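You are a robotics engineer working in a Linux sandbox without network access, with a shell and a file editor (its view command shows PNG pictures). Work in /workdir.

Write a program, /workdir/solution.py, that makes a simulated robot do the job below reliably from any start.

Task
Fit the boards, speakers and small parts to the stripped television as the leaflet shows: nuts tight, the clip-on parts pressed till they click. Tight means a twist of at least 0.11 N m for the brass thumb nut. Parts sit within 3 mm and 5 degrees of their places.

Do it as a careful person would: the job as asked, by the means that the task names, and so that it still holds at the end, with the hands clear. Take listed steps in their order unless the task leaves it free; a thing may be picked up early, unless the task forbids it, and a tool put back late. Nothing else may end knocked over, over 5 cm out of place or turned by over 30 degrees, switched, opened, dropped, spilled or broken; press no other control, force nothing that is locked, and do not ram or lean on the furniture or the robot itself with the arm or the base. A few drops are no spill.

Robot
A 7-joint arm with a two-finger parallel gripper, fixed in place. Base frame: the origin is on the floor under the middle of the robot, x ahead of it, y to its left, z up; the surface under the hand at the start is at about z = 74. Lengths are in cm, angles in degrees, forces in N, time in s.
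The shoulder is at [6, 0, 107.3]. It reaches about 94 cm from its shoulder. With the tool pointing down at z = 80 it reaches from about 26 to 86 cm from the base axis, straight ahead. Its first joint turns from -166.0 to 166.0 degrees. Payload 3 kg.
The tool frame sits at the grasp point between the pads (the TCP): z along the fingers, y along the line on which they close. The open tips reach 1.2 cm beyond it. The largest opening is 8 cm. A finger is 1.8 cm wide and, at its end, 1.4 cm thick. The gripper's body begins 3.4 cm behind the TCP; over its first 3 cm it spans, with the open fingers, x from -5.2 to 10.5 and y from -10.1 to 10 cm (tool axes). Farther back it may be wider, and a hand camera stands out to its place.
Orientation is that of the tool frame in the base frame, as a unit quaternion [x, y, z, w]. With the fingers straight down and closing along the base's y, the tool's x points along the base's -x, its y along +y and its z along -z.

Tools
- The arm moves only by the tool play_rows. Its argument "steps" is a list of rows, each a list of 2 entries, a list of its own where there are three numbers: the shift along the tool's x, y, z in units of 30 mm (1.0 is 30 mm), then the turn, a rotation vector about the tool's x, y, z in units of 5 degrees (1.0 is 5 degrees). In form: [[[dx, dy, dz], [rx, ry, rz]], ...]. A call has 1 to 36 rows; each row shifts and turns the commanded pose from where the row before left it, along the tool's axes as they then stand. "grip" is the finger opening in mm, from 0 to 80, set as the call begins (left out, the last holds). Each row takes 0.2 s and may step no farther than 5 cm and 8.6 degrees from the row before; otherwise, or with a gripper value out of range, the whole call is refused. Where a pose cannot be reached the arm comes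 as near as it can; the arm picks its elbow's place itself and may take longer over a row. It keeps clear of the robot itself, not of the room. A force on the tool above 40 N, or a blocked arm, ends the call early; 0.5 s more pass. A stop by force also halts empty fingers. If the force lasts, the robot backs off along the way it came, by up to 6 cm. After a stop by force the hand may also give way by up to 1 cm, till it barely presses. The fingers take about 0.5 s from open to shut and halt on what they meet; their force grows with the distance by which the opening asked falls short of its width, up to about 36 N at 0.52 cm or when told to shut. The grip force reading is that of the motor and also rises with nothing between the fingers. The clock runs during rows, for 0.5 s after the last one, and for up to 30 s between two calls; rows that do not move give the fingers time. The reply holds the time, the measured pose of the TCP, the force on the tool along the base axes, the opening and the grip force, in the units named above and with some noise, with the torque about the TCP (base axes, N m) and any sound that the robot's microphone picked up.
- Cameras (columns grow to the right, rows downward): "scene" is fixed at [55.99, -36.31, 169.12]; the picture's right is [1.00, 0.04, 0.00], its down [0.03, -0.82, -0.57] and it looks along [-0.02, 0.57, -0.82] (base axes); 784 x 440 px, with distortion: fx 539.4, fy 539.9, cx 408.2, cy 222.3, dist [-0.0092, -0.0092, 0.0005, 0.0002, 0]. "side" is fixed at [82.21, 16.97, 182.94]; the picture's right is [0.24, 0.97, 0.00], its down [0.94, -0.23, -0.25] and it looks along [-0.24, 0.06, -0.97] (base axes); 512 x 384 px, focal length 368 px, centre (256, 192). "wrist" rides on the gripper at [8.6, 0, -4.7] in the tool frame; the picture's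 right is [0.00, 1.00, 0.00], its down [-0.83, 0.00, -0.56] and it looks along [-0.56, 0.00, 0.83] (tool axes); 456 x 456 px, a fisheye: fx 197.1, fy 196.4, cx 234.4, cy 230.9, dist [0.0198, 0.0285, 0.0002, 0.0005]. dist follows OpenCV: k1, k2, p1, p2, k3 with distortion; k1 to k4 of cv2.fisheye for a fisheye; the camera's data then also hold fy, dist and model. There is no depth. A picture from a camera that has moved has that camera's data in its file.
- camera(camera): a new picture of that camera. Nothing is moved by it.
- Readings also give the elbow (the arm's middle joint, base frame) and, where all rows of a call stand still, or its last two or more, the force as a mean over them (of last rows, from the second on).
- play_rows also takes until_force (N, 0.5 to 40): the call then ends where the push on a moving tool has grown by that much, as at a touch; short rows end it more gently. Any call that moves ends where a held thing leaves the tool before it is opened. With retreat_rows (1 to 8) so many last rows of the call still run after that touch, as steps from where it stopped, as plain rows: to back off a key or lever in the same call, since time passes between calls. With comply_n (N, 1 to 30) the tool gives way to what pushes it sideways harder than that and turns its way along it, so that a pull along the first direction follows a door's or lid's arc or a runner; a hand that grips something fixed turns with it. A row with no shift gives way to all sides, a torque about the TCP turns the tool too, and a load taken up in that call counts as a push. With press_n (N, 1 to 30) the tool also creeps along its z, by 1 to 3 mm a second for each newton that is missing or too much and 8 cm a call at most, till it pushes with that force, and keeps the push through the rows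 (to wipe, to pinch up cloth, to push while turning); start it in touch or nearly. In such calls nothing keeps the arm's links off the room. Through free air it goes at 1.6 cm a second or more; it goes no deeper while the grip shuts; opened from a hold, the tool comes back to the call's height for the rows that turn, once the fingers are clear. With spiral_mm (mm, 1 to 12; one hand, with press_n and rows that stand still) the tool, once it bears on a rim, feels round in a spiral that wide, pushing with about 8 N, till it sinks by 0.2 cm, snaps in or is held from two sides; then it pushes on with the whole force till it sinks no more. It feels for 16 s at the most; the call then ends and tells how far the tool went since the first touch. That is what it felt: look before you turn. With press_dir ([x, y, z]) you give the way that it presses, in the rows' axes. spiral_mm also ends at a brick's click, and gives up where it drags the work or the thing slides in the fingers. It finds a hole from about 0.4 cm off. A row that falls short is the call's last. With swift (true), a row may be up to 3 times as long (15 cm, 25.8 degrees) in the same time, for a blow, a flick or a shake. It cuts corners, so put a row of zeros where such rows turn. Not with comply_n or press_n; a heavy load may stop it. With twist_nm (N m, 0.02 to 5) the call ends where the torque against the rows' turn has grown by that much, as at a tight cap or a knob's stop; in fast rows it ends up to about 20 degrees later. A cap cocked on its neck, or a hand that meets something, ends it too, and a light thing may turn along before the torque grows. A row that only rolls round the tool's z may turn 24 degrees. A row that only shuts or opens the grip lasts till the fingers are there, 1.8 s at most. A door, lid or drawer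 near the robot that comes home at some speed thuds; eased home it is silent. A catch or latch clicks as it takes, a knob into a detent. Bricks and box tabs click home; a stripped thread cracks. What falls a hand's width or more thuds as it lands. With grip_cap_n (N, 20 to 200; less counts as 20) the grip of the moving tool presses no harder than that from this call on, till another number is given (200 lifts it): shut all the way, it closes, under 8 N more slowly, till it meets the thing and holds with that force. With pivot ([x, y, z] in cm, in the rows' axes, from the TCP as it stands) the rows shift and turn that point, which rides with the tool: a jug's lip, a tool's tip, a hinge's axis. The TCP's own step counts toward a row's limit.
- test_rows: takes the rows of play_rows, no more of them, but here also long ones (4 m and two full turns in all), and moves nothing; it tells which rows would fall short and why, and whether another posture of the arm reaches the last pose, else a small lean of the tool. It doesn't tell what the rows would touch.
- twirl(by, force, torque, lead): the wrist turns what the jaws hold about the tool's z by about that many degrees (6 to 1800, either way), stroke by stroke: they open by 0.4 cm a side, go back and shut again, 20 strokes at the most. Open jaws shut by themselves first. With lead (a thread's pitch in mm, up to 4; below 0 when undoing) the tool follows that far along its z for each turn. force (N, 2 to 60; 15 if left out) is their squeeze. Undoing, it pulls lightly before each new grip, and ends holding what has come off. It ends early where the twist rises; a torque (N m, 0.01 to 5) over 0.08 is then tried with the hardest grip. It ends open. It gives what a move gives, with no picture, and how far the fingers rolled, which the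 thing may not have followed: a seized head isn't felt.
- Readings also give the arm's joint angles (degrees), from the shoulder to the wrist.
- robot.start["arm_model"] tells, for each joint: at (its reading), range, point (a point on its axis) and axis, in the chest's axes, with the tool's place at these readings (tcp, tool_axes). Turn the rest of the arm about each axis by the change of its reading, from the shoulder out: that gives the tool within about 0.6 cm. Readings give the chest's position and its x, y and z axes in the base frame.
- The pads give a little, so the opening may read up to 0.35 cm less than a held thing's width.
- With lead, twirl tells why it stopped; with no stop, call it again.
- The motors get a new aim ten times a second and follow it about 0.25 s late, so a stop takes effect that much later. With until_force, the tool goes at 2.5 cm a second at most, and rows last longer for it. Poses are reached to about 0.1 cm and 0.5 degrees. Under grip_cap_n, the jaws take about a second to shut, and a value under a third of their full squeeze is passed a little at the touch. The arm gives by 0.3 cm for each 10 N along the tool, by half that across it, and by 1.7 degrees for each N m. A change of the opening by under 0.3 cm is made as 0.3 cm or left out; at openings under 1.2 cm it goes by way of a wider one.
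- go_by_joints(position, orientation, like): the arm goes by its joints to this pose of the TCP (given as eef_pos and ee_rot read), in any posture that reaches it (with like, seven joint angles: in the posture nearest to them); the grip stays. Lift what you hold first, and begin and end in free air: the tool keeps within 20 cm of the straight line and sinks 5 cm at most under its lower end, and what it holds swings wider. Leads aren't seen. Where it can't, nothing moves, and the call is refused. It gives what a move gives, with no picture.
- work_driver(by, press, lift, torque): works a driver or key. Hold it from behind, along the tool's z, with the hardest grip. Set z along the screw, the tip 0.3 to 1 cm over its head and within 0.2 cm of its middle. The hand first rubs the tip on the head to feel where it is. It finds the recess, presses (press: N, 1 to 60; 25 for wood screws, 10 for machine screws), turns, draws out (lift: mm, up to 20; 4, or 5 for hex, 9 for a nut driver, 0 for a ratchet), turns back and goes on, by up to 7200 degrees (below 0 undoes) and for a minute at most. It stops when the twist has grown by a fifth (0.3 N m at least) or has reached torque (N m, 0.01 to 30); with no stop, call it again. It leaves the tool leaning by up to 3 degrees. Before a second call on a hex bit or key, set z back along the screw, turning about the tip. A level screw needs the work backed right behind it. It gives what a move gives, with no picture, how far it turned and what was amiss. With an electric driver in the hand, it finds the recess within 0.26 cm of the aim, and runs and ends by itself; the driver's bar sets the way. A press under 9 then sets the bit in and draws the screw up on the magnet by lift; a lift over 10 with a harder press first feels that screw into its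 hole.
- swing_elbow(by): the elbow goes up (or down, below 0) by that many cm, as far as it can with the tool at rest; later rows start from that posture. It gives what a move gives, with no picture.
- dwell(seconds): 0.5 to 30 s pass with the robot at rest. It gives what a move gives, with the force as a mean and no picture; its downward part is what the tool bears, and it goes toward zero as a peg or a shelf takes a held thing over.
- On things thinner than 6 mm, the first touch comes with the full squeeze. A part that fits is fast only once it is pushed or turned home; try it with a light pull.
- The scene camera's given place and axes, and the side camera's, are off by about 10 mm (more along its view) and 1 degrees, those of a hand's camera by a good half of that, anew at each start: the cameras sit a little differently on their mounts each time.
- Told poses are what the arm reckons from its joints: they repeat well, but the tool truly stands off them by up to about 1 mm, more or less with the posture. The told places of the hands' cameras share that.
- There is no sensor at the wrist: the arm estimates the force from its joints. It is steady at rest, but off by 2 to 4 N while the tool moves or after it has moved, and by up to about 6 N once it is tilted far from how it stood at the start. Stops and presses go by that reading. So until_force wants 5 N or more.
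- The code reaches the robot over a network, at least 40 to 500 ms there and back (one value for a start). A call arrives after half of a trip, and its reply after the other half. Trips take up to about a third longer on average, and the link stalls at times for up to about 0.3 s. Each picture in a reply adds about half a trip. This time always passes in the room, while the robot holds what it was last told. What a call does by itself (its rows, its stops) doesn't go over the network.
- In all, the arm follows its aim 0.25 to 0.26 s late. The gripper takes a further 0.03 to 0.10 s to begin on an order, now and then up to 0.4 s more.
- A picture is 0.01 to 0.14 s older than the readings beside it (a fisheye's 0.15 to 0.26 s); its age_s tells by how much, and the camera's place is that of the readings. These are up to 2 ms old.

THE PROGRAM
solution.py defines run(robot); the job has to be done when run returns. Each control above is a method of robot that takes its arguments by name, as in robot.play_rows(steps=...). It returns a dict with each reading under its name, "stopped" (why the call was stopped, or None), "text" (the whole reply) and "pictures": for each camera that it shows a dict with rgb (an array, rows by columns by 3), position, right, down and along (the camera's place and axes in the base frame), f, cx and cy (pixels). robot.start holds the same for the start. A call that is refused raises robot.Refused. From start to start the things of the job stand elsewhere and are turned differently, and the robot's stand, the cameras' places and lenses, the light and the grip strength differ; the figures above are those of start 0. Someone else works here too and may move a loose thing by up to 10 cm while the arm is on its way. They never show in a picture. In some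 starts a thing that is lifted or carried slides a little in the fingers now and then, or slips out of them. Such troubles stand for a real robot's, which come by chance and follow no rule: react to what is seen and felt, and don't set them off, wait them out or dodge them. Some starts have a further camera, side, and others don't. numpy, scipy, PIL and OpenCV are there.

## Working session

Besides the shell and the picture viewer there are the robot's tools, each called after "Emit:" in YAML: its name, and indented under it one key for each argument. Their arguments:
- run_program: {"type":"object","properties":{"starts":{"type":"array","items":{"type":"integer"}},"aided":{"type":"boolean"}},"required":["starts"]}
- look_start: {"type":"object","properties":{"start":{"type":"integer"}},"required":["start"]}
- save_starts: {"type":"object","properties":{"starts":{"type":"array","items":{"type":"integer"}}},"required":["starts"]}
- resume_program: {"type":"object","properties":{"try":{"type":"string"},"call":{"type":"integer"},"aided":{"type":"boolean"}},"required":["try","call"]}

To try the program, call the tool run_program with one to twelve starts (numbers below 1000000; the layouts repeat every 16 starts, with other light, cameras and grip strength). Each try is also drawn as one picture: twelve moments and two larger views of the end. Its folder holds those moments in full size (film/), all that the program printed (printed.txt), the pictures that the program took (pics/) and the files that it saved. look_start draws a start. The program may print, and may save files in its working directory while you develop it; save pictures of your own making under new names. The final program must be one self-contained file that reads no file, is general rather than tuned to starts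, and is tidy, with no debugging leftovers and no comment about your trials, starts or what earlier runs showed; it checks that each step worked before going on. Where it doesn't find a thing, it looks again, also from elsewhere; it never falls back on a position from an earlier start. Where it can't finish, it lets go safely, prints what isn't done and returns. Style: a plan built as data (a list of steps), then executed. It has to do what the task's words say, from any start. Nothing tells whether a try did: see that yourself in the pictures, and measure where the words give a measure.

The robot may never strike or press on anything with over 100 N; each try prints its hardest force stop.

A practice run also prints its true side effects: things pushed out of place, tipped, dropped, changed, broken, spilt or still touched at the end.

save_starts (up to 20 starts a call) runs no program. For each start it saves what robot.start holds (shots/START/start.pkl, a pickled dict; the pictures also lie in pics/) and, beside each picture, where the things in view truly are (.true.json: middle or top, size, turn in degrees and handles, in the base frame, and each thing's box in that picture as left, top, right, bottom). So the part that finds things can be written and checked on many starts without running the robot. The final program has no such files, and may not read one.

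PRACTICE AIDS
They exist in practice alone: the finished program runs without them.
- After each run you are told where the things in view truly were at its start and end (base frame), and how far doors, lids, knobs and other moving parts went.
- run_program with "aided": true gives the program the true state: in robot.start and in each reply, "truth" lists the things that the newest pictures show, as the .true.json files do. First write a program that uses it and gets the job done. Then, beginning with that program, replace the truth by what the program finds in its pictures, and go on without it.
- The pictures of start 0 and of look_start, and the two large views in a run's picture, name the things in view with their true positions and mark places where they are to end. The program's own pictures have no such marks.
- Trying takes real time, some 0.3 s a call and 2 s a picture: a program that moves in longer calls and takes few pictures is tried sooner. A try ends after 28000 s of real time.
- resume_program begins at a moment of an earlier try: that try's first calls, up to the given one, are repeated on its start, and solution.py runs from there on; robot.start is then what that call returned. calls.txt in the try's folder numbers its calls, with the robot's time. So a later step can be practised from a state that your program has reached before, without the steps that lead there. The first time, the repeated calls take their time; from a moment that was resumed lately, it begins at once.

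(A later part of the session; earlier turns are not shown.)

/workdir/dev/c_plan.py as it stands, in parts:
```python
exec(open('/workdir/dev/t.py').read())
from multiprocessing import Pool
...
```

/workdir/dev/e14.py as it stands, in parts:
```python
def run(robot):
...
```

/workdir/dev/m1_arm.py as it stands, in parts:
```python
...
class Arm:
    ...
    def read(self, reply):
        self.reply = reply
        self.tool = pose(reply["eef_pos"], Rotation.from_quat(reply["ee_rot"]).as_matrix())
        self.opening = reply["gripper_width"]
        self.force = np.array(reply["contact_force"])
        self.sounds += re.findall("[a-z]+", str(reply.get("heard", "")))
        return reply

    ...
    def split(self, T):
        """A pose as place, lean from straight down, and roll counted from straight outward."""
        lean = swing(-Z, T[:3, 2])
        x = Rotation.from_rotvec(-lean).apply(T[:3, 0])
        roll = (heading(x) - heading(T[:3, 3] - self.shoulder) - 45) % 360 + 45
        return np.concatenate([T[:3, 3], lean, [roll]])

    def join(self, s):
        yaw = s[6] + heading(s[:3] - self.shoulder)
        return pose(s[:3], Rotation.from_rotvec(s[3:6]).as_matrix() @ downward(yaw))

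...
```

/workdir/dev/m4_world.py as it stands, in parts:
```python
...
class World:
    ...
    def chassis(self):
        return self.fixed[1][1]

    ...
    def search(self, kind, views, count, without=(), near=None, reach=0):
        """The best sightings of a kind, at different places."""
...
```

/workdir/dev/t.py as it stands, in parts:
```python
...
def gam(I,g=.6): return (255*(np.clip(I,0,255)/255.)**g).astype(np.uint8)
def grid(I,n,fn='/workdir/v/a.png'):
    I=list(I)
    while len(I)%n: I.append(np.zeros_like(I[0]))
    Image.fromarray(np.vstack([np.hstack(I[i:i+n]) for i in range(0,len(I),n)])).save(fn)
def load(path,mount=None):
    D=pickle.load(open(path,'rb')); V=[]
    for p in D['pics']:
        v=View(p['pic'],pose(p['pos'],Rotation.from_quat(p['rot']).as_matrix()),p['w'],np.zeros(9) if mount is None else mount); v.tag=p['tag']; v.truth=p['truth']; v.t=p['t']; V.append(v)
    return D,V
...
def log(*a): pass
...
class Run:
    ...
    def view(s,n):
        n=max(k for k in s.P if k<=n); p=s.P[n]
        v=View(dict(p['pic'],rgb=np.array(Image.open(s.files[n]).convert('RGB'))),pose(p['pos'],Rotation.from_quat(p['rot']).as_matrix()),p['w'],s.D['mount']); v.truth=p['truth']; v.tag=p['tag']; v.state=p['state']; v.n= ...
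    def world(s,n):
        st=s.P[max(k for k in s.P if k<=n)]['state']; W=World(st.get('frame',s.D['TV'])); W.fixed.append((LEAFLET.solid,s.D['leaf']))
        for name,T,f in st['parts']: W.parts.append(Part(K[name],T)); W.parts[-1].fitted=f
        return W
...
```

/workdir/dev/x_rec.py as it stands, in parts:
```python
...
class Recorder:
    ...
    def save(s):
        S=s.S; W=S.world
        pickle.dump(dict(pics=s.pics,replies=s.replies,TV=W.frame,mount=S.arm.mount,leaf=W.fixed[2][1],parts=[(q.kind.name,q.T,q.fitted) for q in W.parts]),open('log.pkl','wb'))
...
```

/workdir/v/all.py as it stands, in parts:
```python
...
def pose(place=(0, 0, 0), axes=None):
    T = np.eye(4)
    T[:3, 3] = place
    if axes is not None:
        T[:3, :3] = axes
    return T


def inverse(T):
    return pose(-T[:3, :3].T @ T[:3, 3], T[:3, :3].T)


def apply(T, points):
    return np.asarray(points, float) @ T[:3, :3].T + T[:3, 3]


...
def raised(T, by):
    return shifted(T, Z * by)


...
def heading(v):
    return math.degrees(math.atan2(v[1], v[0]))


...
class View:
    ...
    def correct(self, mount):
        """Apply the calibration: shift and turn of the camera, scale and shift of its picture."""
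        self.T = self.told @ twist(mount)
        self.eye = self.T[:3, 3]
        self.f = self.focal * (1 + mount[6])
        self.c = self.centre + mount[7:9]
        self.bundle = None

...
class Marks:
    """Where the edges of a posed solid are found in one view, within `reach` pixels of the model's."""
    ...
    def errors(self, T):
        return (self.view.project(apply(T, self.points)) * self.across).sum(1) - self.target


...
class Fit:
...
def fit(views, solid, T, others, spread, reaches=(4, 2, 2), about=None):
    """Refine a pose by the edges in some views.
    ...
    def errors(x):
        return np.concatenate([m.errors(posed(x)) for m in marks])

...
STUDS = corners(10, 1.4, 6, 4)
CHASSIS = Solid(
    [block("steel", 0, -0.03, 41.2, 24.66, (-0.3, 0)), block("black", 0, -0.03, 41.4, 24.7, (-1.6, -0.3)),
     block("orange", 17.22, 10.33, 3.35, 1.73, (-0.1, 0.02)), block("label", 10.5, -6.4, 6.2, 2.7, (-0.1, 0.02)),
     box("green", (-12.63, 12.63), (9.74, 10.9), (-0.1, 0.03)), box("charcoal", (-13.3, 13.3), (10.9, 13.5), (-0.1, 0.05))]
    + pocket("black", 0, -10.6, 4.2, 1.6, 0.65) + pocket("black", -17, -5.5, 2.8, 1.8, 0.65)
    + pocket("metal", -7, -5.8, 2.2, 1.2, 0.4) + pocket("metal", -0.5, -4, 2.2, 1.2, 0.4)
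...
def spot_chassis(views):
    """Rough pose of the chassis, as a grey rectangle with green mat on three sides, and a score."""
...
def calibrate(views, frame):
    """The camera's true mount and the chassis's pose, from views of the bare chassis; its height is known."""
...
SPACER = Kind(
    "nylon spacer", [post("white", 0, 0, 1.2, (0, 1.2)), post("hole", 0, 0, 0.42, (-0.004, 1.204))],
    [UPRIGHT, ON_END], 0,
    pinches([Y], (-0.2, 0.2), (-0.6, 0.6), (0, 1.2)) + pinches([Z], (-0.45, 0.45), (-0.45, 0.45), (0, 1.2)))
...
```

```bash
cd /workdir/dev; python lg.py 020_start8 0 0 | grep -v " tv " | cut -c1-140 | head -64
```

```text
# 020_start8
35 62 == 0 nylon spacer 197
41 103 identify nylon spacer 1.13/0.55/0.41 t86/90 e[0 0 -.]
43 112 pick axY o1.7 G[1.1 0 .5] sl57 tilt37 c3.12 share .49 moved [.03 -.02 -.]
47 119 shut 1.05 for 1.2 [.02 0 .09 -.1 .1 -.1] 37.6
51 132 set down -.03 [-.1 -.4 1.7]
52 134 open [.1 -.5 1.1] []
59 147 identify nylon spacer 1.20/0.47/0.31 t1/180 e[0 0 .]
61 150 pick axY o2.4 G[0 0 1.4] sl0 tilt1 c0.01 share .57 moved [-.01 -.05 .02]
65 156 shut 1.05 for 1.2 [-.04 -.01 -.04 -.2 .4 .3] 38.2
68 162 held .36>0.36 [-.02 -.04 -.09 .1 .4 -.] t0/179 e[0 -.1 .]
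71 166 over [0 -.04 2.12] 1.9
72 171 down [.01 -.02 .] F[-1. 1. 2.] w1.05 stop 22
73 174 press 12 [54.3 31.64 77.83] F[-3. 0 12.] w1.05
75 177 open [-.8 1.2 1.] []
80 185 check .20 [.03 .03 .02 -.5 -.3 -.] t1/180 e[.1 0 .1] []
80 185 trouble the nylon spacer does not sit fast in its place 8.0
87 200 identify nylon spacer -.09/0.25/0.15 t0/180 e[0 0 .]
111 249 identify nylon spacer .64/0.31/0.07 t86/180 e[-10.2 26.8 -2.3]
113 256 pick axZ o2.0 G[1.1 0 .6] sl90 tilt13 c4.63 share .36 moved [.04 .08 .04]
117 262 shut .0 for 1.2 [.04 .07 .02 -.2 -.1 -.2] 29.9
119 265 trouble the fingers did not shut on the nylon spacer as meant 1.99
126 279 identify nylon spacer .99/0.44/0.34 t5/0 e[-.1 0 .]
128 286 pick axY o2.4 G[.4 0 1.6] sl0 tilt5 c0.73 share .51 moved [.04 .01 .02]
132 292 shut 1.09 for 1.2 [-.08 .01 -.01 .1 .1 -.1] 37.8
135 299 held .29>0.29 [0 -.01 0 0 -1.3 -.] t2/5 e[0 -.1 .1]
138 302 over [-.01 -.01 2.23] 1.9
139 305 down [.02 .03 1.22] F[-1. 1. 1.] w1.09 stop 12
140 311 spiral [-.05 -.07 1.18] F[-1. 2. 1.] w1.09 stop 10 SANK {went [-.05, -.1, .01], }
143 316 held .34>0.34 [0 -.01 .01 0 -.3 -.] t0/2 e[0 0 -.]
146 319 over [.01 .01 2.22] 1.9
147 322 down [.01 .06 1.16] F[0 1. 2.] w1.09 stop 13
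148 329 spiral [.07 -.05 1.15] F[-1. 2. 1.] w1.09 stop 10 SANK {went [.05, -.12, .01], }
151 333 held .34>0.34 [0 0 -.01 0 -.1 .] t0/1 e[.1 0 .]
154 336 over [.04 -.01 2.18] 1.9
155 339 down [.01 .01 1.18] F[-1. 1. 2.] w1.09 stop 12
156 346 spiral [.05 -.1 1.17] F[-1. 2. 1.] w1.09 stop 10 SANK {went [.05, -.11, .02], }
157 348 trouble the nylon spacer does not go into its place 1.09
160 356 set down .04 [.1 1.4 .4]
161 357 open [.1 1.4 .5] []
168 373 identify nylon spacer 1.03/0.48/0.30 t2/0 e[0 -.1 .1]
170 379 pick axY o2.4 G[.4 0 1.5] sl0 tilt2 c0.75 share .57 moved [0 -.02 .01]
174 386 shut 1.09 for 1.2 [.02 -.01 -.03 -.2 -.1 .3] 37.9
177 392 held .31>0.31 [-.01 -.03 -.05 0 -.1 -.] t0/1 e[0 0 .1]
180 396 over [-.05 -.06 2.18] 1.9
181 399 down [0 0 1.23] F[-2. 1. 1.] w1.09 stop 11
182 405 spiral [-.03 -.09 1.22] F[1. 3. -1.] w1.05 stop 10 SANK {went [-.04, -.09, .02], }
185 409 held .31>0.31 [0 -.01 -.01 0 .6 -.] t1/0 e[-.1 -.1 .1]
188 413 over [-.01 -.01 2.24] 1.9
189 416 down [-.01 -.01 1.24] F[0 1. 2.] w1.05 stop 12
190 423 spiral [-.01 -.13 1.24] F[0 1. -.] w1.05 stop 10 SANK {went [-.01, -.15, .03], }
193 426 held .33>0.33 [0 0 -.01 0 .2 -.] t0/1 e[0 0 .1]
196 430 over [0 -.01 2.2] 1.9
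197 433 down [-.01 -.02 1.24] F[-1. 1. 1.] w1.05 stop 12
198 439 spiral [-.07 -.17 1.23] F[-1. 1. 2.] w1.05 stop 10 SANK {went [-.08, -.16, .02], }
199 441 trouble the nylon spacer does not go into its place 1.05
202 448 set down .06 [-1.2 .5 1.2]
203 450 open [-1.2 .8 1.2] []
210 465 identify nylon spacer 1.01/0.47/0.28 t2/0 e[0 0 .]
212 471 pick axY o2.4 G[.4 0 1.5] sl0 tilt2 c0.69 share .52 moved [.04 -.02 .02]
216 478 shut 1.05 for 1.2 [0 -.05 0 -.3 .4 .1] 38.2
219 484 held .32>0.32 [.01 -.02 .03 0 -.4 -.] t1/2 e[-.1 0 -.]
222 488 over [.09 .02 2.22] 1.9
223 490 down [.09 .03 1.86] F[-1. 0 1.] w1.05 stop 6
```

```bash
cd /workdir/dev; export OMP_NUM_THREADS=1 OPENBLAS_NUM_THREADS=1; sed -n '/^def overlay/,/^class Run/p' t.py | cut -c1-220 | head -40; cat m3b_search.py | sed -n '1,75p'
```

```text
def overlay(v,solid,T,P=None,half=None,n=300,others=(),col=(255,0,255)):
    P=apply(T,(solid.low+solid.high)/2) if P is None else P
    half=half or np.linalg.norm(solid.high-solid.low)/2*1.05
    img,to=crop(v,P,half,n); m=Marks(v,solid,T,list(others),2,spacing=1.5)
    for q in to(apply(T,m.points)): cv2.circle(img,(int(q[0]*16),int(q[1]*16)),9,col,-1,cv2.LINE_AA,4)
    return img
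def fit_dims(solid,items,reach=2.0,tol=.5,sig=.15):
    "items: (view,T,others). refits the ends of each piece"
    n=len(solid.pieces); H=np.zeros((n,6,6)); Ms=[]
    for v,T,o in items:
        m=Marks(v,solid,T,o,reach)
        if not len(m.points): continue
        W=apply(T,m.points); G=np.stack([((v.project(W+.001*T[:3,a])-v.project(W))*m.across).sum(1)/.001 for a in range(3)],1)
        t=(m.points-solid.mid[m.piece])/solid.half[m.piece]
        Ms.append((m.piece,np.hstack([G,G*t]),m.errors(T),m.weight))
    pc,J,e,w=(np.concatenate(a) for a in zip(*Ms)); out=[]
    for k,p in enumerate(solid.pieces):
        s=pc==k; B=np.eye(6)
        if p[2]>=0:
            a,b=[i+3 for i in range(3) if i!=p[2]]; B[b,a]=1; B=np.delete(B,b,1)
        Jk=J[s]@B; x=np.zeros(B.shape[1])
        for _ in range(8):
            r=e[s]+Jk@x; ww=w[s]/(1+(r/tol)**2)**2
            x=x-np.linalg.solve(Jk.T@(Jk*ww[:,None])+np.eye(len(x))/sig**2,Jk.T@(ww*r)+x/sig**2)
        x=B@x; mid=solid.mid[k]+x[:3]; half=np.maximum(solid.half[k]+x[3:],.005)
        out.append((p[0],np.array([mid-half,mid+half]),p[2]))
    return Solid(out)
def dump(solid):
    for k,p in enumerate(solid.pieces):
        m,h=solid.mid[k],solid.half[k]
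        print(f"{k:2d} {p[0]:8s}{'BOX' if p[2]<0 else 'cyl'} c({m[0]:.2f},{m[1]:.2f}) s({2*h[0]:.2f},{2*h[1]:.2f}) z({m[2]-h[2]:.2f},{m[2]+h[2]:.2f})")
def calib_dev(V,solid,T,mount,reaches=(10,6,3,2),intr=1):
    sp=np.array([.6,.6,.6,.012,.012,.012,.004*intr+1e-6,1.5*intr+1e-4,1.5*intr+1e-4, 2,2,.5,.002,.002,.05]); x=np.r_[mount,np.zeros(6)]
    for reach in reaches:
        for v in V: v.correct(x[:9])
        M=[Marks(v,solid,T@twist(x[9:]),[],reach,spacing=3) for v in V]
        def err(x):
            for v in V: v.correct(x[:9])
            Tx=T@twist(x[9:]); return np.concatenate([m.errors(Tx) for m in M])
        w=np.concatenate([m.weight for m in M]); x,cov=adjust(err,w,x,sp,reach/3)
# ---------------------------------------------------------------- finding parts by their colours

def sphere_points(count):
    z = 1 - (2 * np.arange(count) + 1) / count
    around = np.arange(count) * math.pi * (3 - math.sqrt(5))
    return np.stack([np.sqrt(1 - z * z) * np.cos(around), np.sqrt(1 - z * z) * np.sin(around), z], 1)


SIDES = sphere_points(260).astype(np.float32)
RIM = len(STUFFS)   # marks a point just outside a part's outline


class Aspects:
    """A solid as it shows from every side: sample points within its outline and, each fourth, just outside."""

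    def __init__(self, solid, count=600, size=64):
        chance = np.random.default_rng(0)
        rim = min(0.2 + 0.04 * solid.radius, 0.4)
        steps = np.linspace(-1, 1, size) * (solid.radius + rim)
        cell, tables = steps[1] - steps[0], []
        for side in SIDES:
            right = unit(np.cross(side, (0.3, 0.5, 0.8)))
            grid = steps[:, None, None] * right + steps[None, :, None] * np.cross(side, right)
            grid = grid.reshape(-1, 3) + chance.uniform(-cell / 2, cell / 2, (size * size, 3))
            eye = side * (14 + solid.radius)
            rays = unit(grid - eye)
            depth, stuff, normal = solid.cast(eye + solid.centre, rays)
            away, nearest = distance_transform_edt((stuff < 0).reshape(size, size), return_indices=True)
            depth, away = depth.reshape(size, size)[tuple(nearest)].ravel(), away.ravel() * cell
            inside, outside = np.flatnonzero(stuff >= 0), np.flatnonzero((stuff < 0) & (away < rim + cell / 2))
            picks = np.resize(chance.permutation(inside), count)
            picks[3::4] = np.resize(chance.permutation(outside), count // 4)
            areas = np.where(stuff[picks] < 0, 4 * 0.6, 4 / 3) * len(inside) * cell * cell
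            tables.append((eye + rays[picks] * depth[picks, None], normal[picks], areas, stuff[picks]))
        self.points, self.normals, self.areas, stuff = (np.array(column, np.float32) for column in zip(*tables))
        self.stuff = np.where(stuff < 0, RIM, stuff).astype(int)
        self.main = np.bincount(self.stuff[self.stuff < RIM]).argmax()


def draw(view, scene):
    """Depth, stuff and whether the surface faces aside, for each pixel of a view of the hand and a scene."""
    pixels = np.stack(np.meshgrid(*[np.arange(0.5, len(view.rgb), 2)] * 2), -1)
    view.bundle = view.bundle or Bundle(view.eye, view.rays(pixels))
    depth, stuff, flank = view.bundle.cast([(hand_in_view(view.opening), view.tool)] + scene)
    depth = np.where(in_picture(view, pixels), depth, 0).astype(np.float32)
    return [a.repeat(2, 0).repeat(2, 1) for a in (depth, stuff, flank)]


class Evidence:
    """How much better each stuff of a kind explains each pixel of a view than the known scene does."""

    def __init__(self, view, scene, kind):
        self.view, self.aspects = view, kind.aspects
        self.depth, stuff, flank = depth, _, _ = draw(view, scene)
        colours = log_colour(cv2.GaussianBlur(view.rgb, (0, 0), 0.6))
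        plain = (stuff <= STUFFS.index("table")) & ~flank & (self.depth > 0)
        cast = np.median(colours[plain] - log_colour(COLOURS)[stuff[plain]], axis=0) if plain.sum() > 500 else 0
        shade = shades(colours - cast)
        known = np.maximum(looks_like(shade, stuff, flank), np.where(stuff >= STUFFS.index("paper"), 4.5, 1))
        window = 4.2 * kind.solid.radius * view.f[0] / np.quantile(depth[np.isfinite(depth) & (depth > 8)], 0.15)
        if window < 200:
            around = shades(log_colour(cv2.medianBlur(view.rgb, int(window) | 1)) - cast)
            known = np.maximum(known, likeness(shade, around, 0.2, 0.05))
        self.gain = np.zeros((RIM + 1, 2, *stuff.shape), np.float32)
        for own, aside in itertools.product(set(kind.solid.stuff) - {UNKNOWN}, (0, 1)):
            self.gain[own, aside] = np.clip((looks_like(shade, own, aside) - known) / 5, -0.7, 1)
        self.gain[RIM] = -np.maximum(self.gain[self.aspects.main].max(0), 0)

    def weigh(self, axes, centres, count):
        """For each pose: the pixels that it explains, and the pixels that it covers."""
        view, aspects = self.view, self.aspects
        axes, towards, camera = (a.astype(np.float32) for a in (axes, view.eye - centres, view.T[:3, :3]))
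        side = ((towards[:, None] @ axes)[:, 0] @ SIDES.T).argmax(1)
        q = aspects.points[side, :count] @ (axes.transpose(0, 2, 1) @ camera) - (towards @ camera)[:, None]
        x, y = (np.clip(a + 0.5, 0, len(self.depth) - 1).astype(int) for a in view.pixel(q))
```

```bash
cd /workdir/dev; export OMP_NUM_THREADS=1 OPENBLAS_NUM_THREADS=1; cat > pv.py <<'E'
"pv.py run n n n ... : whole pictures"
exec(open('/workdir/dev/t.py').read())
ims=[]; run=None
for a in sys.argv[1:]:
    if '_' in a: run=Run(a); continue
    im=run.view(int(a)).rgb.copy(); cv2.putText(im,a,(5,20),0,.6,(255,255,0),2); ims.append(im)
k=3 if len(ims)!=4 else 2
while len(ims)%k: ims.append(ims[0]*0)
Image.fromarray(np.vstack([np.hstack(ims[i:i+k]) for i in range(0,len(ims),k)])).save('/workdir/v/a.png')
E
python pv.py 020_start9 3 7 37 020_start8 78 80 85; python - <<'E'
import pickle,numpy as np
np.set_printoptions(precision=3,suppress=True)
for r in ('020_start9','020_start8','019_start8','020_start14','020_start2'):
    D=pickle.load(open(f'/workdir/runs/{r}/log.pkl','rb')); print(r,D['TV'][:3,3],D['mount'])
E
ls ../runs | grep start9
```

```text
020_start9 [46.724 36.671 76.47 ] [-0.16  -0.751  0.695  0.012 -0.002 -0.01   0.001 -1.596 -0.919]
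020_start8 [47.581 30.596 76.44 ] [ 0.088  0.294 -0.631  0.003 -0.     0.005  0.003 -1.873 -0.723]
019_start8 [47.575 30.579 76.44 ] [ 0.107  0.278 -0.642  0.004  0.002  0.004  0.004 -1.218 -0.943]
020_start14 [54.703 44.713 76.4  ] [ 0.565  0.498  0.039 -0.001 -0.022  0.001  0.003 -1.886 -0.974]
020_start2 [51.125 41.265 76.42 ] [-0.046  0.045  0.438 -0.    -0.013 -0.003  0.002 -0.972 -0.306]
008_start9
017_start9
020_start9
```

View /workdir/v/a.png

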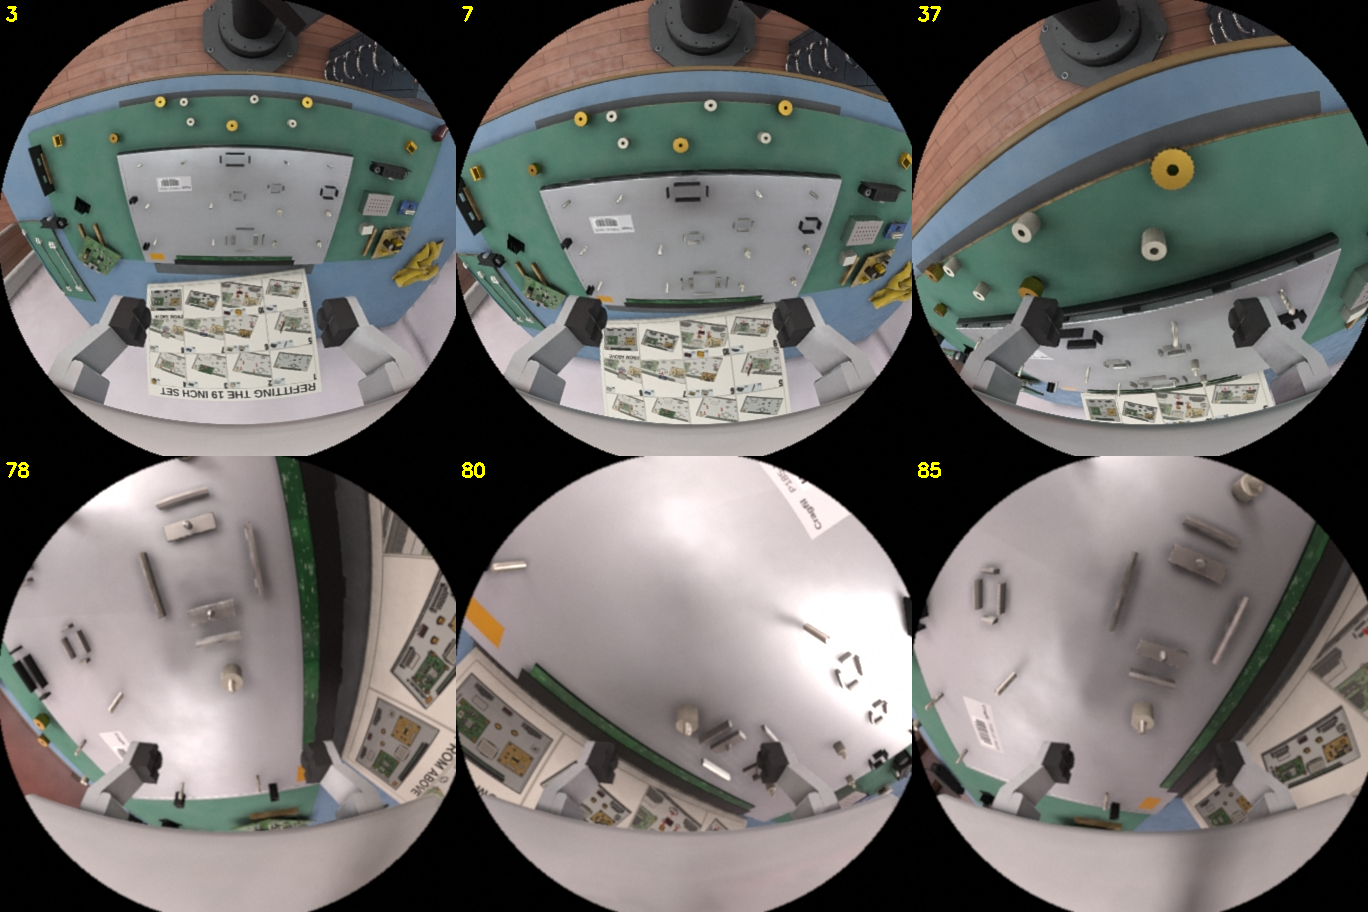

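```bash
cd /workdir/dev; export OMP_NUM_THREADS=1 OPENBLAS_NUM_THREADS=1; sed -n 1,25p m3_find.py; sed -n '/^class Marks/,/^def fit/p' m2_solid.py; cat m2b_models.py; sed -n '/^def first_views/,$p' t.py | cut -c1-200 | head -24
```

```text
def spot_chassis(views):
    """Rough pose of the chassis, as a grey rectangle with green mat on three sides, and a score."""
    step, reach = 1.0, 120
    grid = plane_grid(pose(Z * 76.8), -reach, reach, -reach, reach, step)
    green, grey, seen = np.zeros((3, *grid.shape[:2]), np.float32)
    for view in views:
        pixels = view.project(grid)
        usable = (np.linalg.norm(pixels - view.c, axis=-1) < 215) & (pixels[..., 1] < 295)
        r, g, b = np.moveaxis(np.log(sample(view.rgb, pixels) + 6.0), -1, 0)
        green += usable * (g - np.maximum(r, b) > 0.07)
        grey += usable * (g - np.maximum(r, b) < 0.05) * (abs(b - r) < 0.22)
        seen += usable
    contrast = (green - grey) / np.maximum(seen, 1)
    best = (-1, None)
    for yaw in range(0, 360, 3):
        u, v, _ = np.moveaxis(plane_grid(pose(axes=turn(Z, -yaw)), -32, 33, -32, 33, step), -1, 0)
        inside = (abs(u) < 20.6) & (abs(v) < 12.2) & ~((abs(u) < 14) & (abs(v) < 6))
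        around = (abs(u) < 26) & (v > -18) & (v < 11) & ((abs(u) > 21.2) | (v < -12.8))
        kernel = around / around.sum() - inside / inside.sum()
        score = cv2.filter2D(contrast, -1, kernel.astype(np.float32), borderType=cv2.BORDER_CONSTANT)
        at = np.unravel_index(score.argmax(), score.shape)
        if score[at] > best[0]:
            best = (float(score[at]), pose(grid[at], turn(Z, yaw)))
    return best

class Marks:
    """Where the edges of a posed solid are found in one view, within `reach` pixels of the model's."""

    def __init__(self, view, solid, T, others, reach, spacing=2.5):
        self.view = view
        eye = apply(inverse(T), view.eye)
        distance = max(solid.distance(eye[None])[0], 4) + 1
        points, ways, piece = solid.edges(eye, spacing * distance / view.f[0])
        world = apply(T, points)
        pixels = view.project(world)
        along = view.project(world + 0.01 * ways @ T[:3, :3].T) - pixels
        span = np.linalg.norm(world - view.eye, axis=1)
        keep = in_picture(view, pixels) & (np.linalg.norm(along, axis=1) > 0.003 * view.f[0] / span)
        points, piece, pixels, along, span = (a[keep] for a in (points, piece, pixels, unit(along), span))
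        across = along[:, ::-1] * (1, -1)
        scene = [(solid, T), (hand_in_view(view.opening), view.tool)] + others
        offsets = np.array([-2.6, -0.8, -0.03, 0.03, 0.8, 2.6])[:, None, None]
        met = cast_scene(scene, view.eye, view.rays(pixels + across * offsets).reshape(-1, 3))
        depth, stuff, normal, thing = (a.reshape(6, len(pixels), *a.shape[1:]) for a in met)
        stuff = np.where(stuff < 0, UNKNOWN, stuff)
        keep = (abs(depth[2:4] - span) < 0.012 * span).any(0) & (depth[2:4].min(0) > 0.988 * span) & (thing != 1).all(0)
        crease = ((normal[1] * normal[4]).sum(1) < 0.5) & (stuff == stuff[0]).all(0) & (thing == 0).all(0)
        keep &= (stuff[1] != stuff[4]) | (thing[1] != thing[4]) | crease
        self.points, self.piece, pixels, along, self.across = (a[keep] for a in (points, piece, pixels, along, across))
        self.search(pixels, along, stuff[1, keep], stuff[4, keep], reach)

    def search(self, pixels, along, before, after, reach):
        steps = np.arange(-reach - 1, reach + 1.01, 0.5)
        spots = pixels[:, None] + self.across[:, None] * steps[:, None]
        image = self.view.rgb.astype(np.float32)
        colour = sum(sample(image, spots + along[:, None] * s) for s in (-1, 0, 1)) / 3
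        slope = (colour[:, 2:] - colour[:, :-2]) / (colour.mean((1, 2), keepdims=True) * 0.6 + 30)
        expected = np.log(COLOURS[after] / COLOURS[before])
        known = (np.linalg.norm(expected, axis=1) > 0.5) & PLAIN[before] & PLAIN[after]
        signed = (slope * unit(COLOURS[after] - COLOURS[before])[:, None]).sum(-1)
        strength = np.where(known[:, None], np.maximum(signed, 0), np.linalg.norm(slope, axis=-1))
        left, middle, right = strength[:, :-2], strength[:, 1:-1], strength[:, 2:]
        offsets = steps[2:-2]
        merit = (middle >= left) * (middle > right) * np.sqrt(middle) * np.exp(-0.6 * (offsets / reach) ** 2)
        best = np.arange(len(pixels)), merit.argmax(1)
        peak = np.where(merit[best] > 0, middle[best], 0)
        fine = (left[best] - right[best]) / np.minimum(left[best] + right[best] - 2 * middle[best], -1e-6) / 4
        self.pixels, self.offset = pixels, offsets[best[1]] + np.clip(fine, -0.25, 0.25)
        self.target = (pixels * self.across).sum(1) + self.offset
        self.weight = np.clip((peak - 0.04) / 0.2, 0, 1) * np.where(known, 1, 0.6)

    def errors(self, T):
        return (self.view.project(apply(T, self.points)) * self.across).sum(1) - self.target


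def adjust(errors, weights, x, spread, tolerance):
    """Robust least squares for x, held toward zero by `spread`; gives x and its covariance."""
    e = errors(x)
    J = np.stack([(errors(x + d) - e) / d.sum() for d in np.diag(spread * 1e-3)], 1) * spread
    start = x = x / spread
    for _ in range(8):
        now = e + J @ (x - start)
        w = 4 * weights / (1 + (now / tolerance) ** 2) ** 2
        H = J.T @ (J * w[:, None]) + np.eye(len(x))
        x = x - np.linalg.solve(H, J.T @ (w * now) + x)
    return x * spread, np.linalg.inv(H) * np.outer(spread, spread)


class Fit:
    """A pose fitted to edges, with how many edge points were sought and how many were found in their places."""

    def __init__(self, T, found, sought):
        self.T, self.found, self.sought, self.share = T, found, sought + 10, found / (sought + 10)


def fit(views, solid, T, others, spread, reaches=(4, 2, 2), about=None):
# ---------------------------------------------------------------- the chassis and the bench

BOTH = (-1, 1)


def corners(x, y, dx, dy):
    return [(x + a * dx, y + b * dy) for b in (1, -1) for a in BOTH]


def pocket(stuff, x, y, length, width, height, walled=0.67, wall=0.25):
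    """Four low walls with open corners round a place for a part of the given size."""
    length, width = length + 0.08, width + 0.08
    return ([block(stuff, x, y + s * (width + wall) / 2, length * walled, wall, (0, height)) for s in BOTH]
            + [block(stuff, x + s * (length + wall) / 2, y, wall, width * walled, (0, height)) for s in BOTH])


STUDS = corners(10, 1.4, 6, 4)
CHASSIS = Solid(
    [block("steel", 0, -0.03, 41.2, 24.66, (-0.3, 0)), block("black", 0, -0.03, 41.4, 24.7, (-1.6, -0.3)),
     block("orange", 17.22, 10.33, 3.35, 1.73, (-0.1, 0.02)), block("label", 10.5, -6.4, 6.2, 2.7, (-0.1, 0.02)),
     box("green", (-12.63, 12.63), (9.74, 10.9), (-0.1, 0.03)), box("charcoal", (-13.3, 13.3), (10.9, 13.5), (-0.1, 0.05))]
    + pocket("black", 0, -10.6, 4.2, 1.6, 0.65) + pocket("black", -17, -5.5, 2.8, 1.8, 0.65)
    + pocket("metal", -7, -5.8, 2.2, 1.2, 0.4) + pocket("metal", -0.5, -4, 2.2, 1.2, 0.4)
    + pocket("metal", -2, 5.2, 7, 4.8, 0.5, walled=0.52)
    + [block("metal", -2 + s * 2.2, 5.2, 0.8, 2.4, (0, 0.4)) for s in BOTH]
    + [post("metal", -2 + s * 2.2, 5.2, 0.26, (0.4, 0.9)) for s in BOTH]
    + [post("metal", x, y, 0.36, (0, 1.9)) for x, y in STUDS]
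    + [post("metal", 12 * a + 3.85 * b, -10.4, 0.36, (0, 1.65)) for a in BOTH for b in BOTH]
    + [post("white", x, y, d, zs) for x, y in corners(-12.8, 2.2, 4.8, 3.6)
       for d, zs in ((0.9, (0, 0.92)), (0.3, (0.92, 1.65)))]
    + [block("black", 18.6, 1.4 + s * 5.68, 0.97, 0.28, (0, 1.73)) for s in BOTH]
    + [block("black", x, y, 0.23, 0.92, (0, 1.73)) for x, y in corners(18.6, 1.4, 0.37, 5.36)])
def first_views(name,count=11):
    "the calibration views of a try, its mount and its chassis"
    path='/workdir/runs/'+name; D=pickle.load(open(path+'/log.pkl','rb'))
    if 'n' in D['pics'][0]: R=Run(name); V=[R.view(n) for n in sorted(R.P)[:count+2]]
    else: V=load(path+'/log.pkl',D['mount'])[1][:count+2]
    return V,D['mount'],D['TV']
```

```bash
cd /workdir/dev; export OMP_NUM_THREADS=1 OPENBLAS_NUM_THREADS=1; cat > c_cal.py <<'E'
exec(open('/workdir/dev/t.py').read())
from multiprocessing import Pool
np.set_printoptions(precision=2,suppress=True)
def share(V,T):
    M=[Marks(v,CHASSIS,T,[],2,spacing=3) for v in V]; w=np.concatenate([m.weight for m in M]); e=np.concatenate([m.errors(T) for m in M])
    return w@np.exp(-(e/.8)**2)/len(w)
def one(name):
    R=Run(name); ns=sorted(R.P); first=[n for n in ns if R.P[n]['state']][0]; V=[R.view(n) for n in ns if n>=first][:11]
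    for v in V: v.correct(np.zeros(9))
    g=spot_chassis(V[:1])[1]; g[2,3]=R.D['TV'][2,3]; out=[]; t=time.time()
    for d in ((0,0),(0,1.2),(0,-1.2)):
        m,T,mis=calibrate(V,g@pose((*d,0))); out.append(f"{share(V,T):.2f}/{mis:.2f} {apply(inverse(R.D['TV']),T[:3,3])[:2]}")
    return f"{name} guess{apply(inverse(R.D['TV']),g[:3,3])[:2].round(1)} {heading(g[:3,0]):.0f} "+' | '.join(out)+f' {time.time()-t:.0f}s'
if __name__=='__main__':
    with Pool(2) as p:
        for r in p.imap(one,[d.split('/')[-1] for d in sorted(glob.glob('/workdir/runs/02*')+glob.glob('/workdir/runs/017*'))]): print(r,flush=True)
E
python c_cal.py
```

```text
017_start1 guess[ 1.  -0.2] -90 0.54/0.28 [0.04 0.08] | 0.54/0.28 [0.04 0.08] | 0.44/0.37 [ 0.59 -0.57] 10s
017_start12 guess[ 1.4 -0.3] -45 0.51/0.31 [-0.  -0.1] | 0.51/0.31 [-0.  -0.1] | 0.51/0.31 [-0.  -0.1] 11s
017_start3 guess[ 0.2 -0.2] -45 0.53/0.28 [0.13 0.06] | 0.53/0.28 [0.13 0.06] | 0.53/0.28 [0.13 0.06] 11s
017_start5 guess[ 0.7 -1. ] -45 0.54/0.28 [-0.1   0.07] | 0.54/0.28 [-0.1   0.07] | 0.54/0.28 [-0.1   0.07] 10s
017_start9 guess[-0.  -2.3] -48 0.42/0.34 [ 0.01 -1.29] | 0.50/0.34 [-0.03  0.1 ] | 0.15/0.69 [ 0.12 -1.21] 11s
020_start0 guess[ 0.  -0.4] -45 0.53/0.33 [0. 0.] | 0.53/0.33 [ 0. -0.] | 0.53/0.33 [-0.  0.] 11s
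020_start10 guess[ 0.8 -0.9] -45 0.55/0.27 [0. 0.] | 0.55/0.27 [-0. -0.] | 0.55/0.27 [ 0. -0.] 10s
020_start14 guess[ 0. -1.] -45 0.48/0.32 [-0. -0.] | 0.48/0.32 [-0. -0.] | 0.40/0.32 [ 0.01 -1.43] 10s
020_start2 guess[-0.6 -1. ] -45 0.54/0.31 [-0. -0.] | 0.54/0.31 [ 0. -0.] | 0.54/0.31 [ 0. -0.] 8s
020_start3 guess[ 0.1 -0.3] -45 0.53/0.28 [-0. -0.] | 0.53/0.28 [-0. -0.] | 0.53/0.28 [-0.  0.] 8s
020_start4 guess[-0.7  0.4] -45 0.53/0.29 [-0. -0.] | 0.53/0.29 [-0. -0.] | 0.53/0.29 [ 0. -0.] 11s
020_start5 guess[ 0.8 -1. ] -45 0.53/0.29 [-0. -0.] | 0.53/0.29 [-0.  0.] | 0.53/0.29 [ 0. -0.] 11s
020_start6 guess[ 0.1 -0.3] -45 0.53/0.31 [ 0. -0.] | 0.53/0.31 [ 0. -0.] | 0.53/0.31 [ 0. -0.] 9s
020_start8 guess[ 1.4 -0.8] -45 0.49/0.32 [-0. -0.] | 0.49/0.32 [0. 0.] | 0.41/0.33 [ 0.01 -1.42] 10s
020_start9 guess[-0. -1.] -48 0.42/0.36 [0. 0.] | 0.49/0.35 [-0.04  1.37] | 0.16/0.66 [-0.03  0.26] 10s
```

```bash
cd /workdir/dev; python - <<'E'
import re,glob,collections,numpy as np
S=collections.defaultdict(list); H=collections.defaultdict(list); Pk=collections.defaultdict(list)
for f in sorted(glob.glob('/workdir/runs/020*/dev.txt')+glob.glob('/workdir/runs/019*/dev.txt')):
    if '020_start9' in f: continue
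    for l in open(f):
        m=re.match(r' *\d+ +\d+ == (\d+) (.*) \d+',l)
        if m:
            k=m[2]
            if '019' in f and int(m[1])>4: break
        m=re.search(r'check ([\d.]+)',l)
        if m: S[k].append(float(m[1]))
        m=re.search(r'held [\d.]+>([\d.]+)',l)
        if m: H[k].append(float(m[1]))
        m=re.search(r'pick .* share ([\d.]+)',l)
        if m: Pk[k].append(float(m[1]))
for k in S: print(f"{k:14s} check",sorted(S[k])[:4],np.median(S[k]).round(2),' held',sorted(H[k])[:3],' pick',sorted(Pk[k])[:3])
E
python lg.py 020_start14 1 1 | grep -v " tv " | cut -c1-130 | head -48
```

```text
nylon spacer   check [0.17, 0.2, 0.21, 0.24] 0.33  held [0.23, 0.24, 0.25]  pick [0.03, 0.3, 0.36]
main board     check [0.49, 0.49, 0.51, 0.51] 0.55  held [0.44, 0.45, 0.46]  pick [0.37, 0.38, 0.38]
thumb nut      check [0.36, 0.36, 0.37, 0.38] 0.4  held [0.36, 0.37, 0.38]  pick [0.32, 0.38, 0.39]
socket plate   check [0.54, 0.55, 0.56, 0.57] 0.57  held [0.64, 0.67, 0.7]  pick [0.56, 0.62, 0.64]
heat sink      check [0.58, 0.58, 0.58, 0.59] 0.59  held [0.46, 0.47, 0.53]  pick [0.65, 0.65, 0.66]
mains inlet    check [0.33, 0.34, 0.36, 0.37] 0.37  held [0.44, 0.46, 0.48]  pick [0.49, 0.54, 0.57]
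supply board   check [0.36, 0.39, 0.41, 0.42] 0.42  held [0.42, 0.42, 0.43]  pick [0.52, 0.53, 0.54]
timing board   check [0.69, 0.73, 0.73, 0.74] 0.74  held [0.65, 0.65, 0.67]  pick [0.59, 0.59, 0.6]
tin shield     check [0.44, 0.45, 0.46, 0.48] 0.48  held [0.47, 0.48, 0.48]  pick [0.5, 0.5, 0.51]
speaker        check [0.54, 0.58, 0.59, 0.59] 0.62  held [0.49, 0.54, 0.59]  pick [0.51, 0.52, 0.53]
cable saddle   check [0.37, 0.38, 0.4, 0.4] 0.42  held [0.36, 0.39, 0.41]  pick [0.37, 0.38, 0.44]
key block      check [0.56, 0.6, 0.6, 0.6] 0.6  held [0.47, 0.51, 0.55]  pick [0.66, 0.66, 0.7]
# 020_start14
62 139 == 1 nylon spacer 294
68 154 identify nylon spacer .00/0.00/0.00 t86/90 e[-5.3 7.5 -2.]
78 177 identify nylon spacer 1.03/0.50/0.30 t90/90 e[0 -.1 .1]
80 184 pick axY o2.0 G[1. 0 1.3] sl68 tilt22 c2.53 share .49 moved [-.03 -.06 -.04]
84 190 shut 1.01 for 1.2 [.01 0 .04 .1 -.1 -.1] 40.1
88 204 set down .13 [.5 .7 1.8]
89 205 open [.4 .9 1.5] []
96 218 identify nylon spacer 1.08/0.43/0.23 t1/0 e[0 0 .]
98 224 pick axY o2.4 G[0 0 1.4] sl0 tilt1 c0.01 share .64 moved [-.02 -.08 .01]
102 230 shut 1.04 for 1.2 [.03 .01 .02 .2 -.3 -.] 39.3
105 236 held .09>0.27 [.01 -.04 -.18 0 .8 .] t1/1 e[-.1 -.1 .]
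108 239 over [.07 .06 2.25] 1.9
109 244 down [.02 0 .01] F[-1. -1. 3.] w1.04 stop 22
110 246 press 12 [69.84 37.26 77.62] F[-5. -3. 12.] w1.04
112 249 open [-1.2 -.6 2.8] []
117 257 check .17 [.06 .04 -.03 .3 -.5 -.] t1/0 e[.1 -.1 -.] []
117 257 trouble the nylon spacer does not sit fast in its place 7.96
124 271 identify nylon spacer .22/0.22/0.09 t1/0 e[.1 0 .]
148 320 identify nylon spacer .00/0.00/0.00 t87/0 e[24.6 -27.5 -3.4]
154 331 identify nylon spacer .69/0.42/0.08 t94/0 e[28. -22.3 -1.4]
160 344 identify main board 1.05/0.37/0.40 t8/8 e[0 0 -.1]
162 349 pick axY o2.1 G[.3 -3. 1.8] sl22 tilt24 c0.92 share .36 moved [.05 -.02 .04]
166 355 shut 1.23 for 1.26 [.09 -.13 .01 .1 0 -.] 40.6
169 364 set down .08 [-1.1 -.2 2.]
170 365 open [-.4 0 1.9] []
177 374 identify nylon spacer .87/0.51/0.19 t82/0 e[36.7 -30.6 -1.4]
184 390 identify nylon spacer 1.03/0.44/0.24 t1/0 e[0 -.1 -.]
186 394 pick axY o2.4 G[-.4 0 1.4] sl0 tilt1 c0.07 share .61 moved [0 .03 .02]
190 400 shut 1.1 for 1.2 [-.03 .08 -.08 -.3 -.2 -.1] 40.3
193 406 held .32>0.32 [-.02 -.02 -.12 0 -.4 .] t0/0 e[.1 -.1 .]
196 409 over [-.03 .05 2.23] 1.9
197 412 down [.02 .1 1.18] F[0 1. 2.] w1.1 stop 12
198 419 spiral [-.05 -.12 1.19] F[-2. -3. 5.] w1.1 stop 10 SANK {went [-.1, -.16, .01], }
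201 423 held .35>0.35 [0 -.02 .01 0 .1 .] t0/1 e[.1 0 -.1]
204 426 over [-.12 .01 2.22] 1.9
205 429 down [.01 .05 1.19] F[0 -1. 2.] w1.1 stop 14
206 436 spiral [-.1 -.11 1.16] F[0 -2. 3.] w1.1 stop 10 SANK {went [-.08, -.14, .01], }
209 440 held .28>0.28 [0 -.01 -.01 0 .4 .] t0/1 e[.1 -.1 -.]
212 443 over [-.02 -.03 2.19] 1.9
213 446 down [.03 -.02 1.19] F[-1. 0 4.] w1.1 stop 12
214 452 spiral [-.12 -.15 1.19] F[-4. -2. 3.] w1.1 stop 10 SANK {went [-.15, -.16, .01], }
215 454 trouble the nylon spacer does not go into its place 1.1
218 462 set down .01 [.2 -1.3 1.9]
219 463 open [.2 -1.3 1.7] []
226 475 identify nylon spacer 1.03/0.41/0.23 t0/0 e[-.1 0 .]
228 482 pick axY o2.4 G[-.4 0 1.4] sl0 tilt0 c0.05 share .65 moved [.05 -.07 .01]
232 487 shut 1.1 for 1.2 [.05 -.04 .02 .2 .4 -.2] 40.3
```

```bash
cd /workdir/dev; export OMP_NUM_THREADS=1 OPENBLAS_NUM_THREADS=1; cat > c_sp.py <<'E'
exec(open('/workdir/dev/t.py').read())
from multiprocessing import Pool
import re
def stat(V,T,scene):
    sp=np.array([0.15]*3+[3]*3); f=max((fit(V,SPACER.solid,G,scene,sp,(5,3,2)) for G in (T,raised(T,.35))),key=lambda f:f.share)
    g=fit(V,SPACER.solid,T,scene,np.array([.05]*3+[1]*3),(3,2))
    M=[Marks(v,SPACER.solid,g.T,scene,2) for v in V]; w=np.concatenate([m.weight for m in M]); e=np.concatenate([m.errors(g.T) for m in M]); hit=np.exp(-(e/.8)**2)
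    return f.share,g.share,(np.minimum(w*4,1)@hit)/(len(w)+10)
def one(name):
    R=Run(name); out=[]; k=-1; done=set()
    for l in open(R.path+'/dev.txt'):
        m=re.match(r' *\d+ +\d+ == (\d+)',l)
        if m: k=int(m[1])
        m=re.match(r' *(\d+) +\d+ check',l)
        if m and k<4 and k not in done:
            done.add(k); n=int(m[1]); ns=[q for q in sorted(R.P) if q<=n][-2:]; V=[R.view(q) for q in ns]; W=R.world(n); scene=W.fixed
            for j,(x,y) in enumerate(STUDS):
                T=W.chassis@pose((x,y,0))
                if j>=k: out.append((j==k,*stat(V,T,scene)))
    return out
if __name__=='__main__':
    with Pool(2) as p: A=np.array(sum(p.map(one,[d.split('/')[-1] for d in sorted(glob.glob('/workdir/runs/020*')+glob.glob('/workdir/runs/019*')) if not d.endswith('020_start9')]),[]))
    for c in (1,2,3): print('present',np.sort(A[A[:,0]==1,c])[:6].round(2),'absent',np.sort(A[A[:,0]==0,c])[-6:].round(2),np.median(A[A[:,0]==0,c]).round(2))
E
python c_sp.py; python pv.py 020_start14 150 173 020_start5 $(python lg.py 020_start5 12 12 identify | sed -n 3p | cut -d' ' -f1); python lg.py 020_start5 12 12 | cut -c1-130 | head -12;  python lg.py 020_start5 18 18 | cut -c1-130 | head -24
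```

```text
present [0.17 0.2  0.21 0.24 0.25 0.26] absent [0.18 0.18 0.18 0.18 0.2  0.2 ] 0.06
present [0.18 0.18 0.21 0.23 0.25 0.25] absent [0.1  0.11 0.11 0.12 0.12 0.13] 0.05
present [0.39 0.44 0.48 0.49 0.52 0.53] absent [0.18 0.18 0.19 0.2  0.2  0.21] 0.1
# 020_start5
509 1480 == 12 supply board 2895
515 1492 identify supply board 1.07/0.47/0.32 t8/8 e[0 0 .]
521 1505 identify timing board 1.31/0.61/0.73 t1/0 e[-.1 0 .1]
523 1510 pick axY o2.1 G[-.1 .6 1.6] sl0 tilt1 c0.13 share .60 moved [-.01 0 -.01]
527 1516 shut .81 for .9 [-.03 0 .08 -.2 .1 .3] 39.0
530 1528 set down .08 [1.2 .1 .5]
531 1530 open [1.2 .1 .7] ['snap']
538 1544 identify supply board 1.13/0.49/0.30 t8/8 e[0 0 .]
538 1544 trouble there is no way to take the supply board 8.0
545 1558 identify supply board 1.12/0.51/0.31 t8/8 e[0 0 .1]
545 1558 trouble there is no way to take the supply board 8.0
# 020_start5
756 2007 == 18 cable saddle 3755
762 2024 identify cable saddle 1.14/0.59/0.43 t90
762 2024 trouble there is no way to take the cable saddle 7.96
769 2042 identify cable saddle 1.21/0.69/0.51 t90
769 2042 trouble there is no way to take the cable saddle 7.96
776 2060 identify cable saddle 1.19/0.66/0.56 t90
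776 2060 trouble there is no way to take the cable saddle 7.96
783 2078 identify cable saddle 1.22/0.70/0.51 t90
783 2078 trouble there is no way to take the cable saddle 7.96
790 2096 identify cable saddle 1.12/0.60/0.53 t89
790 2096 trouble there is no way to take the cable saddle 7.96
797 2114 identify cable saddle 1.17/0.66/0.41 t89
797 2114 trouble there is no way to take the cable saddle 7.96
798 2121 FAIL there is no way to take the cable saddle
```

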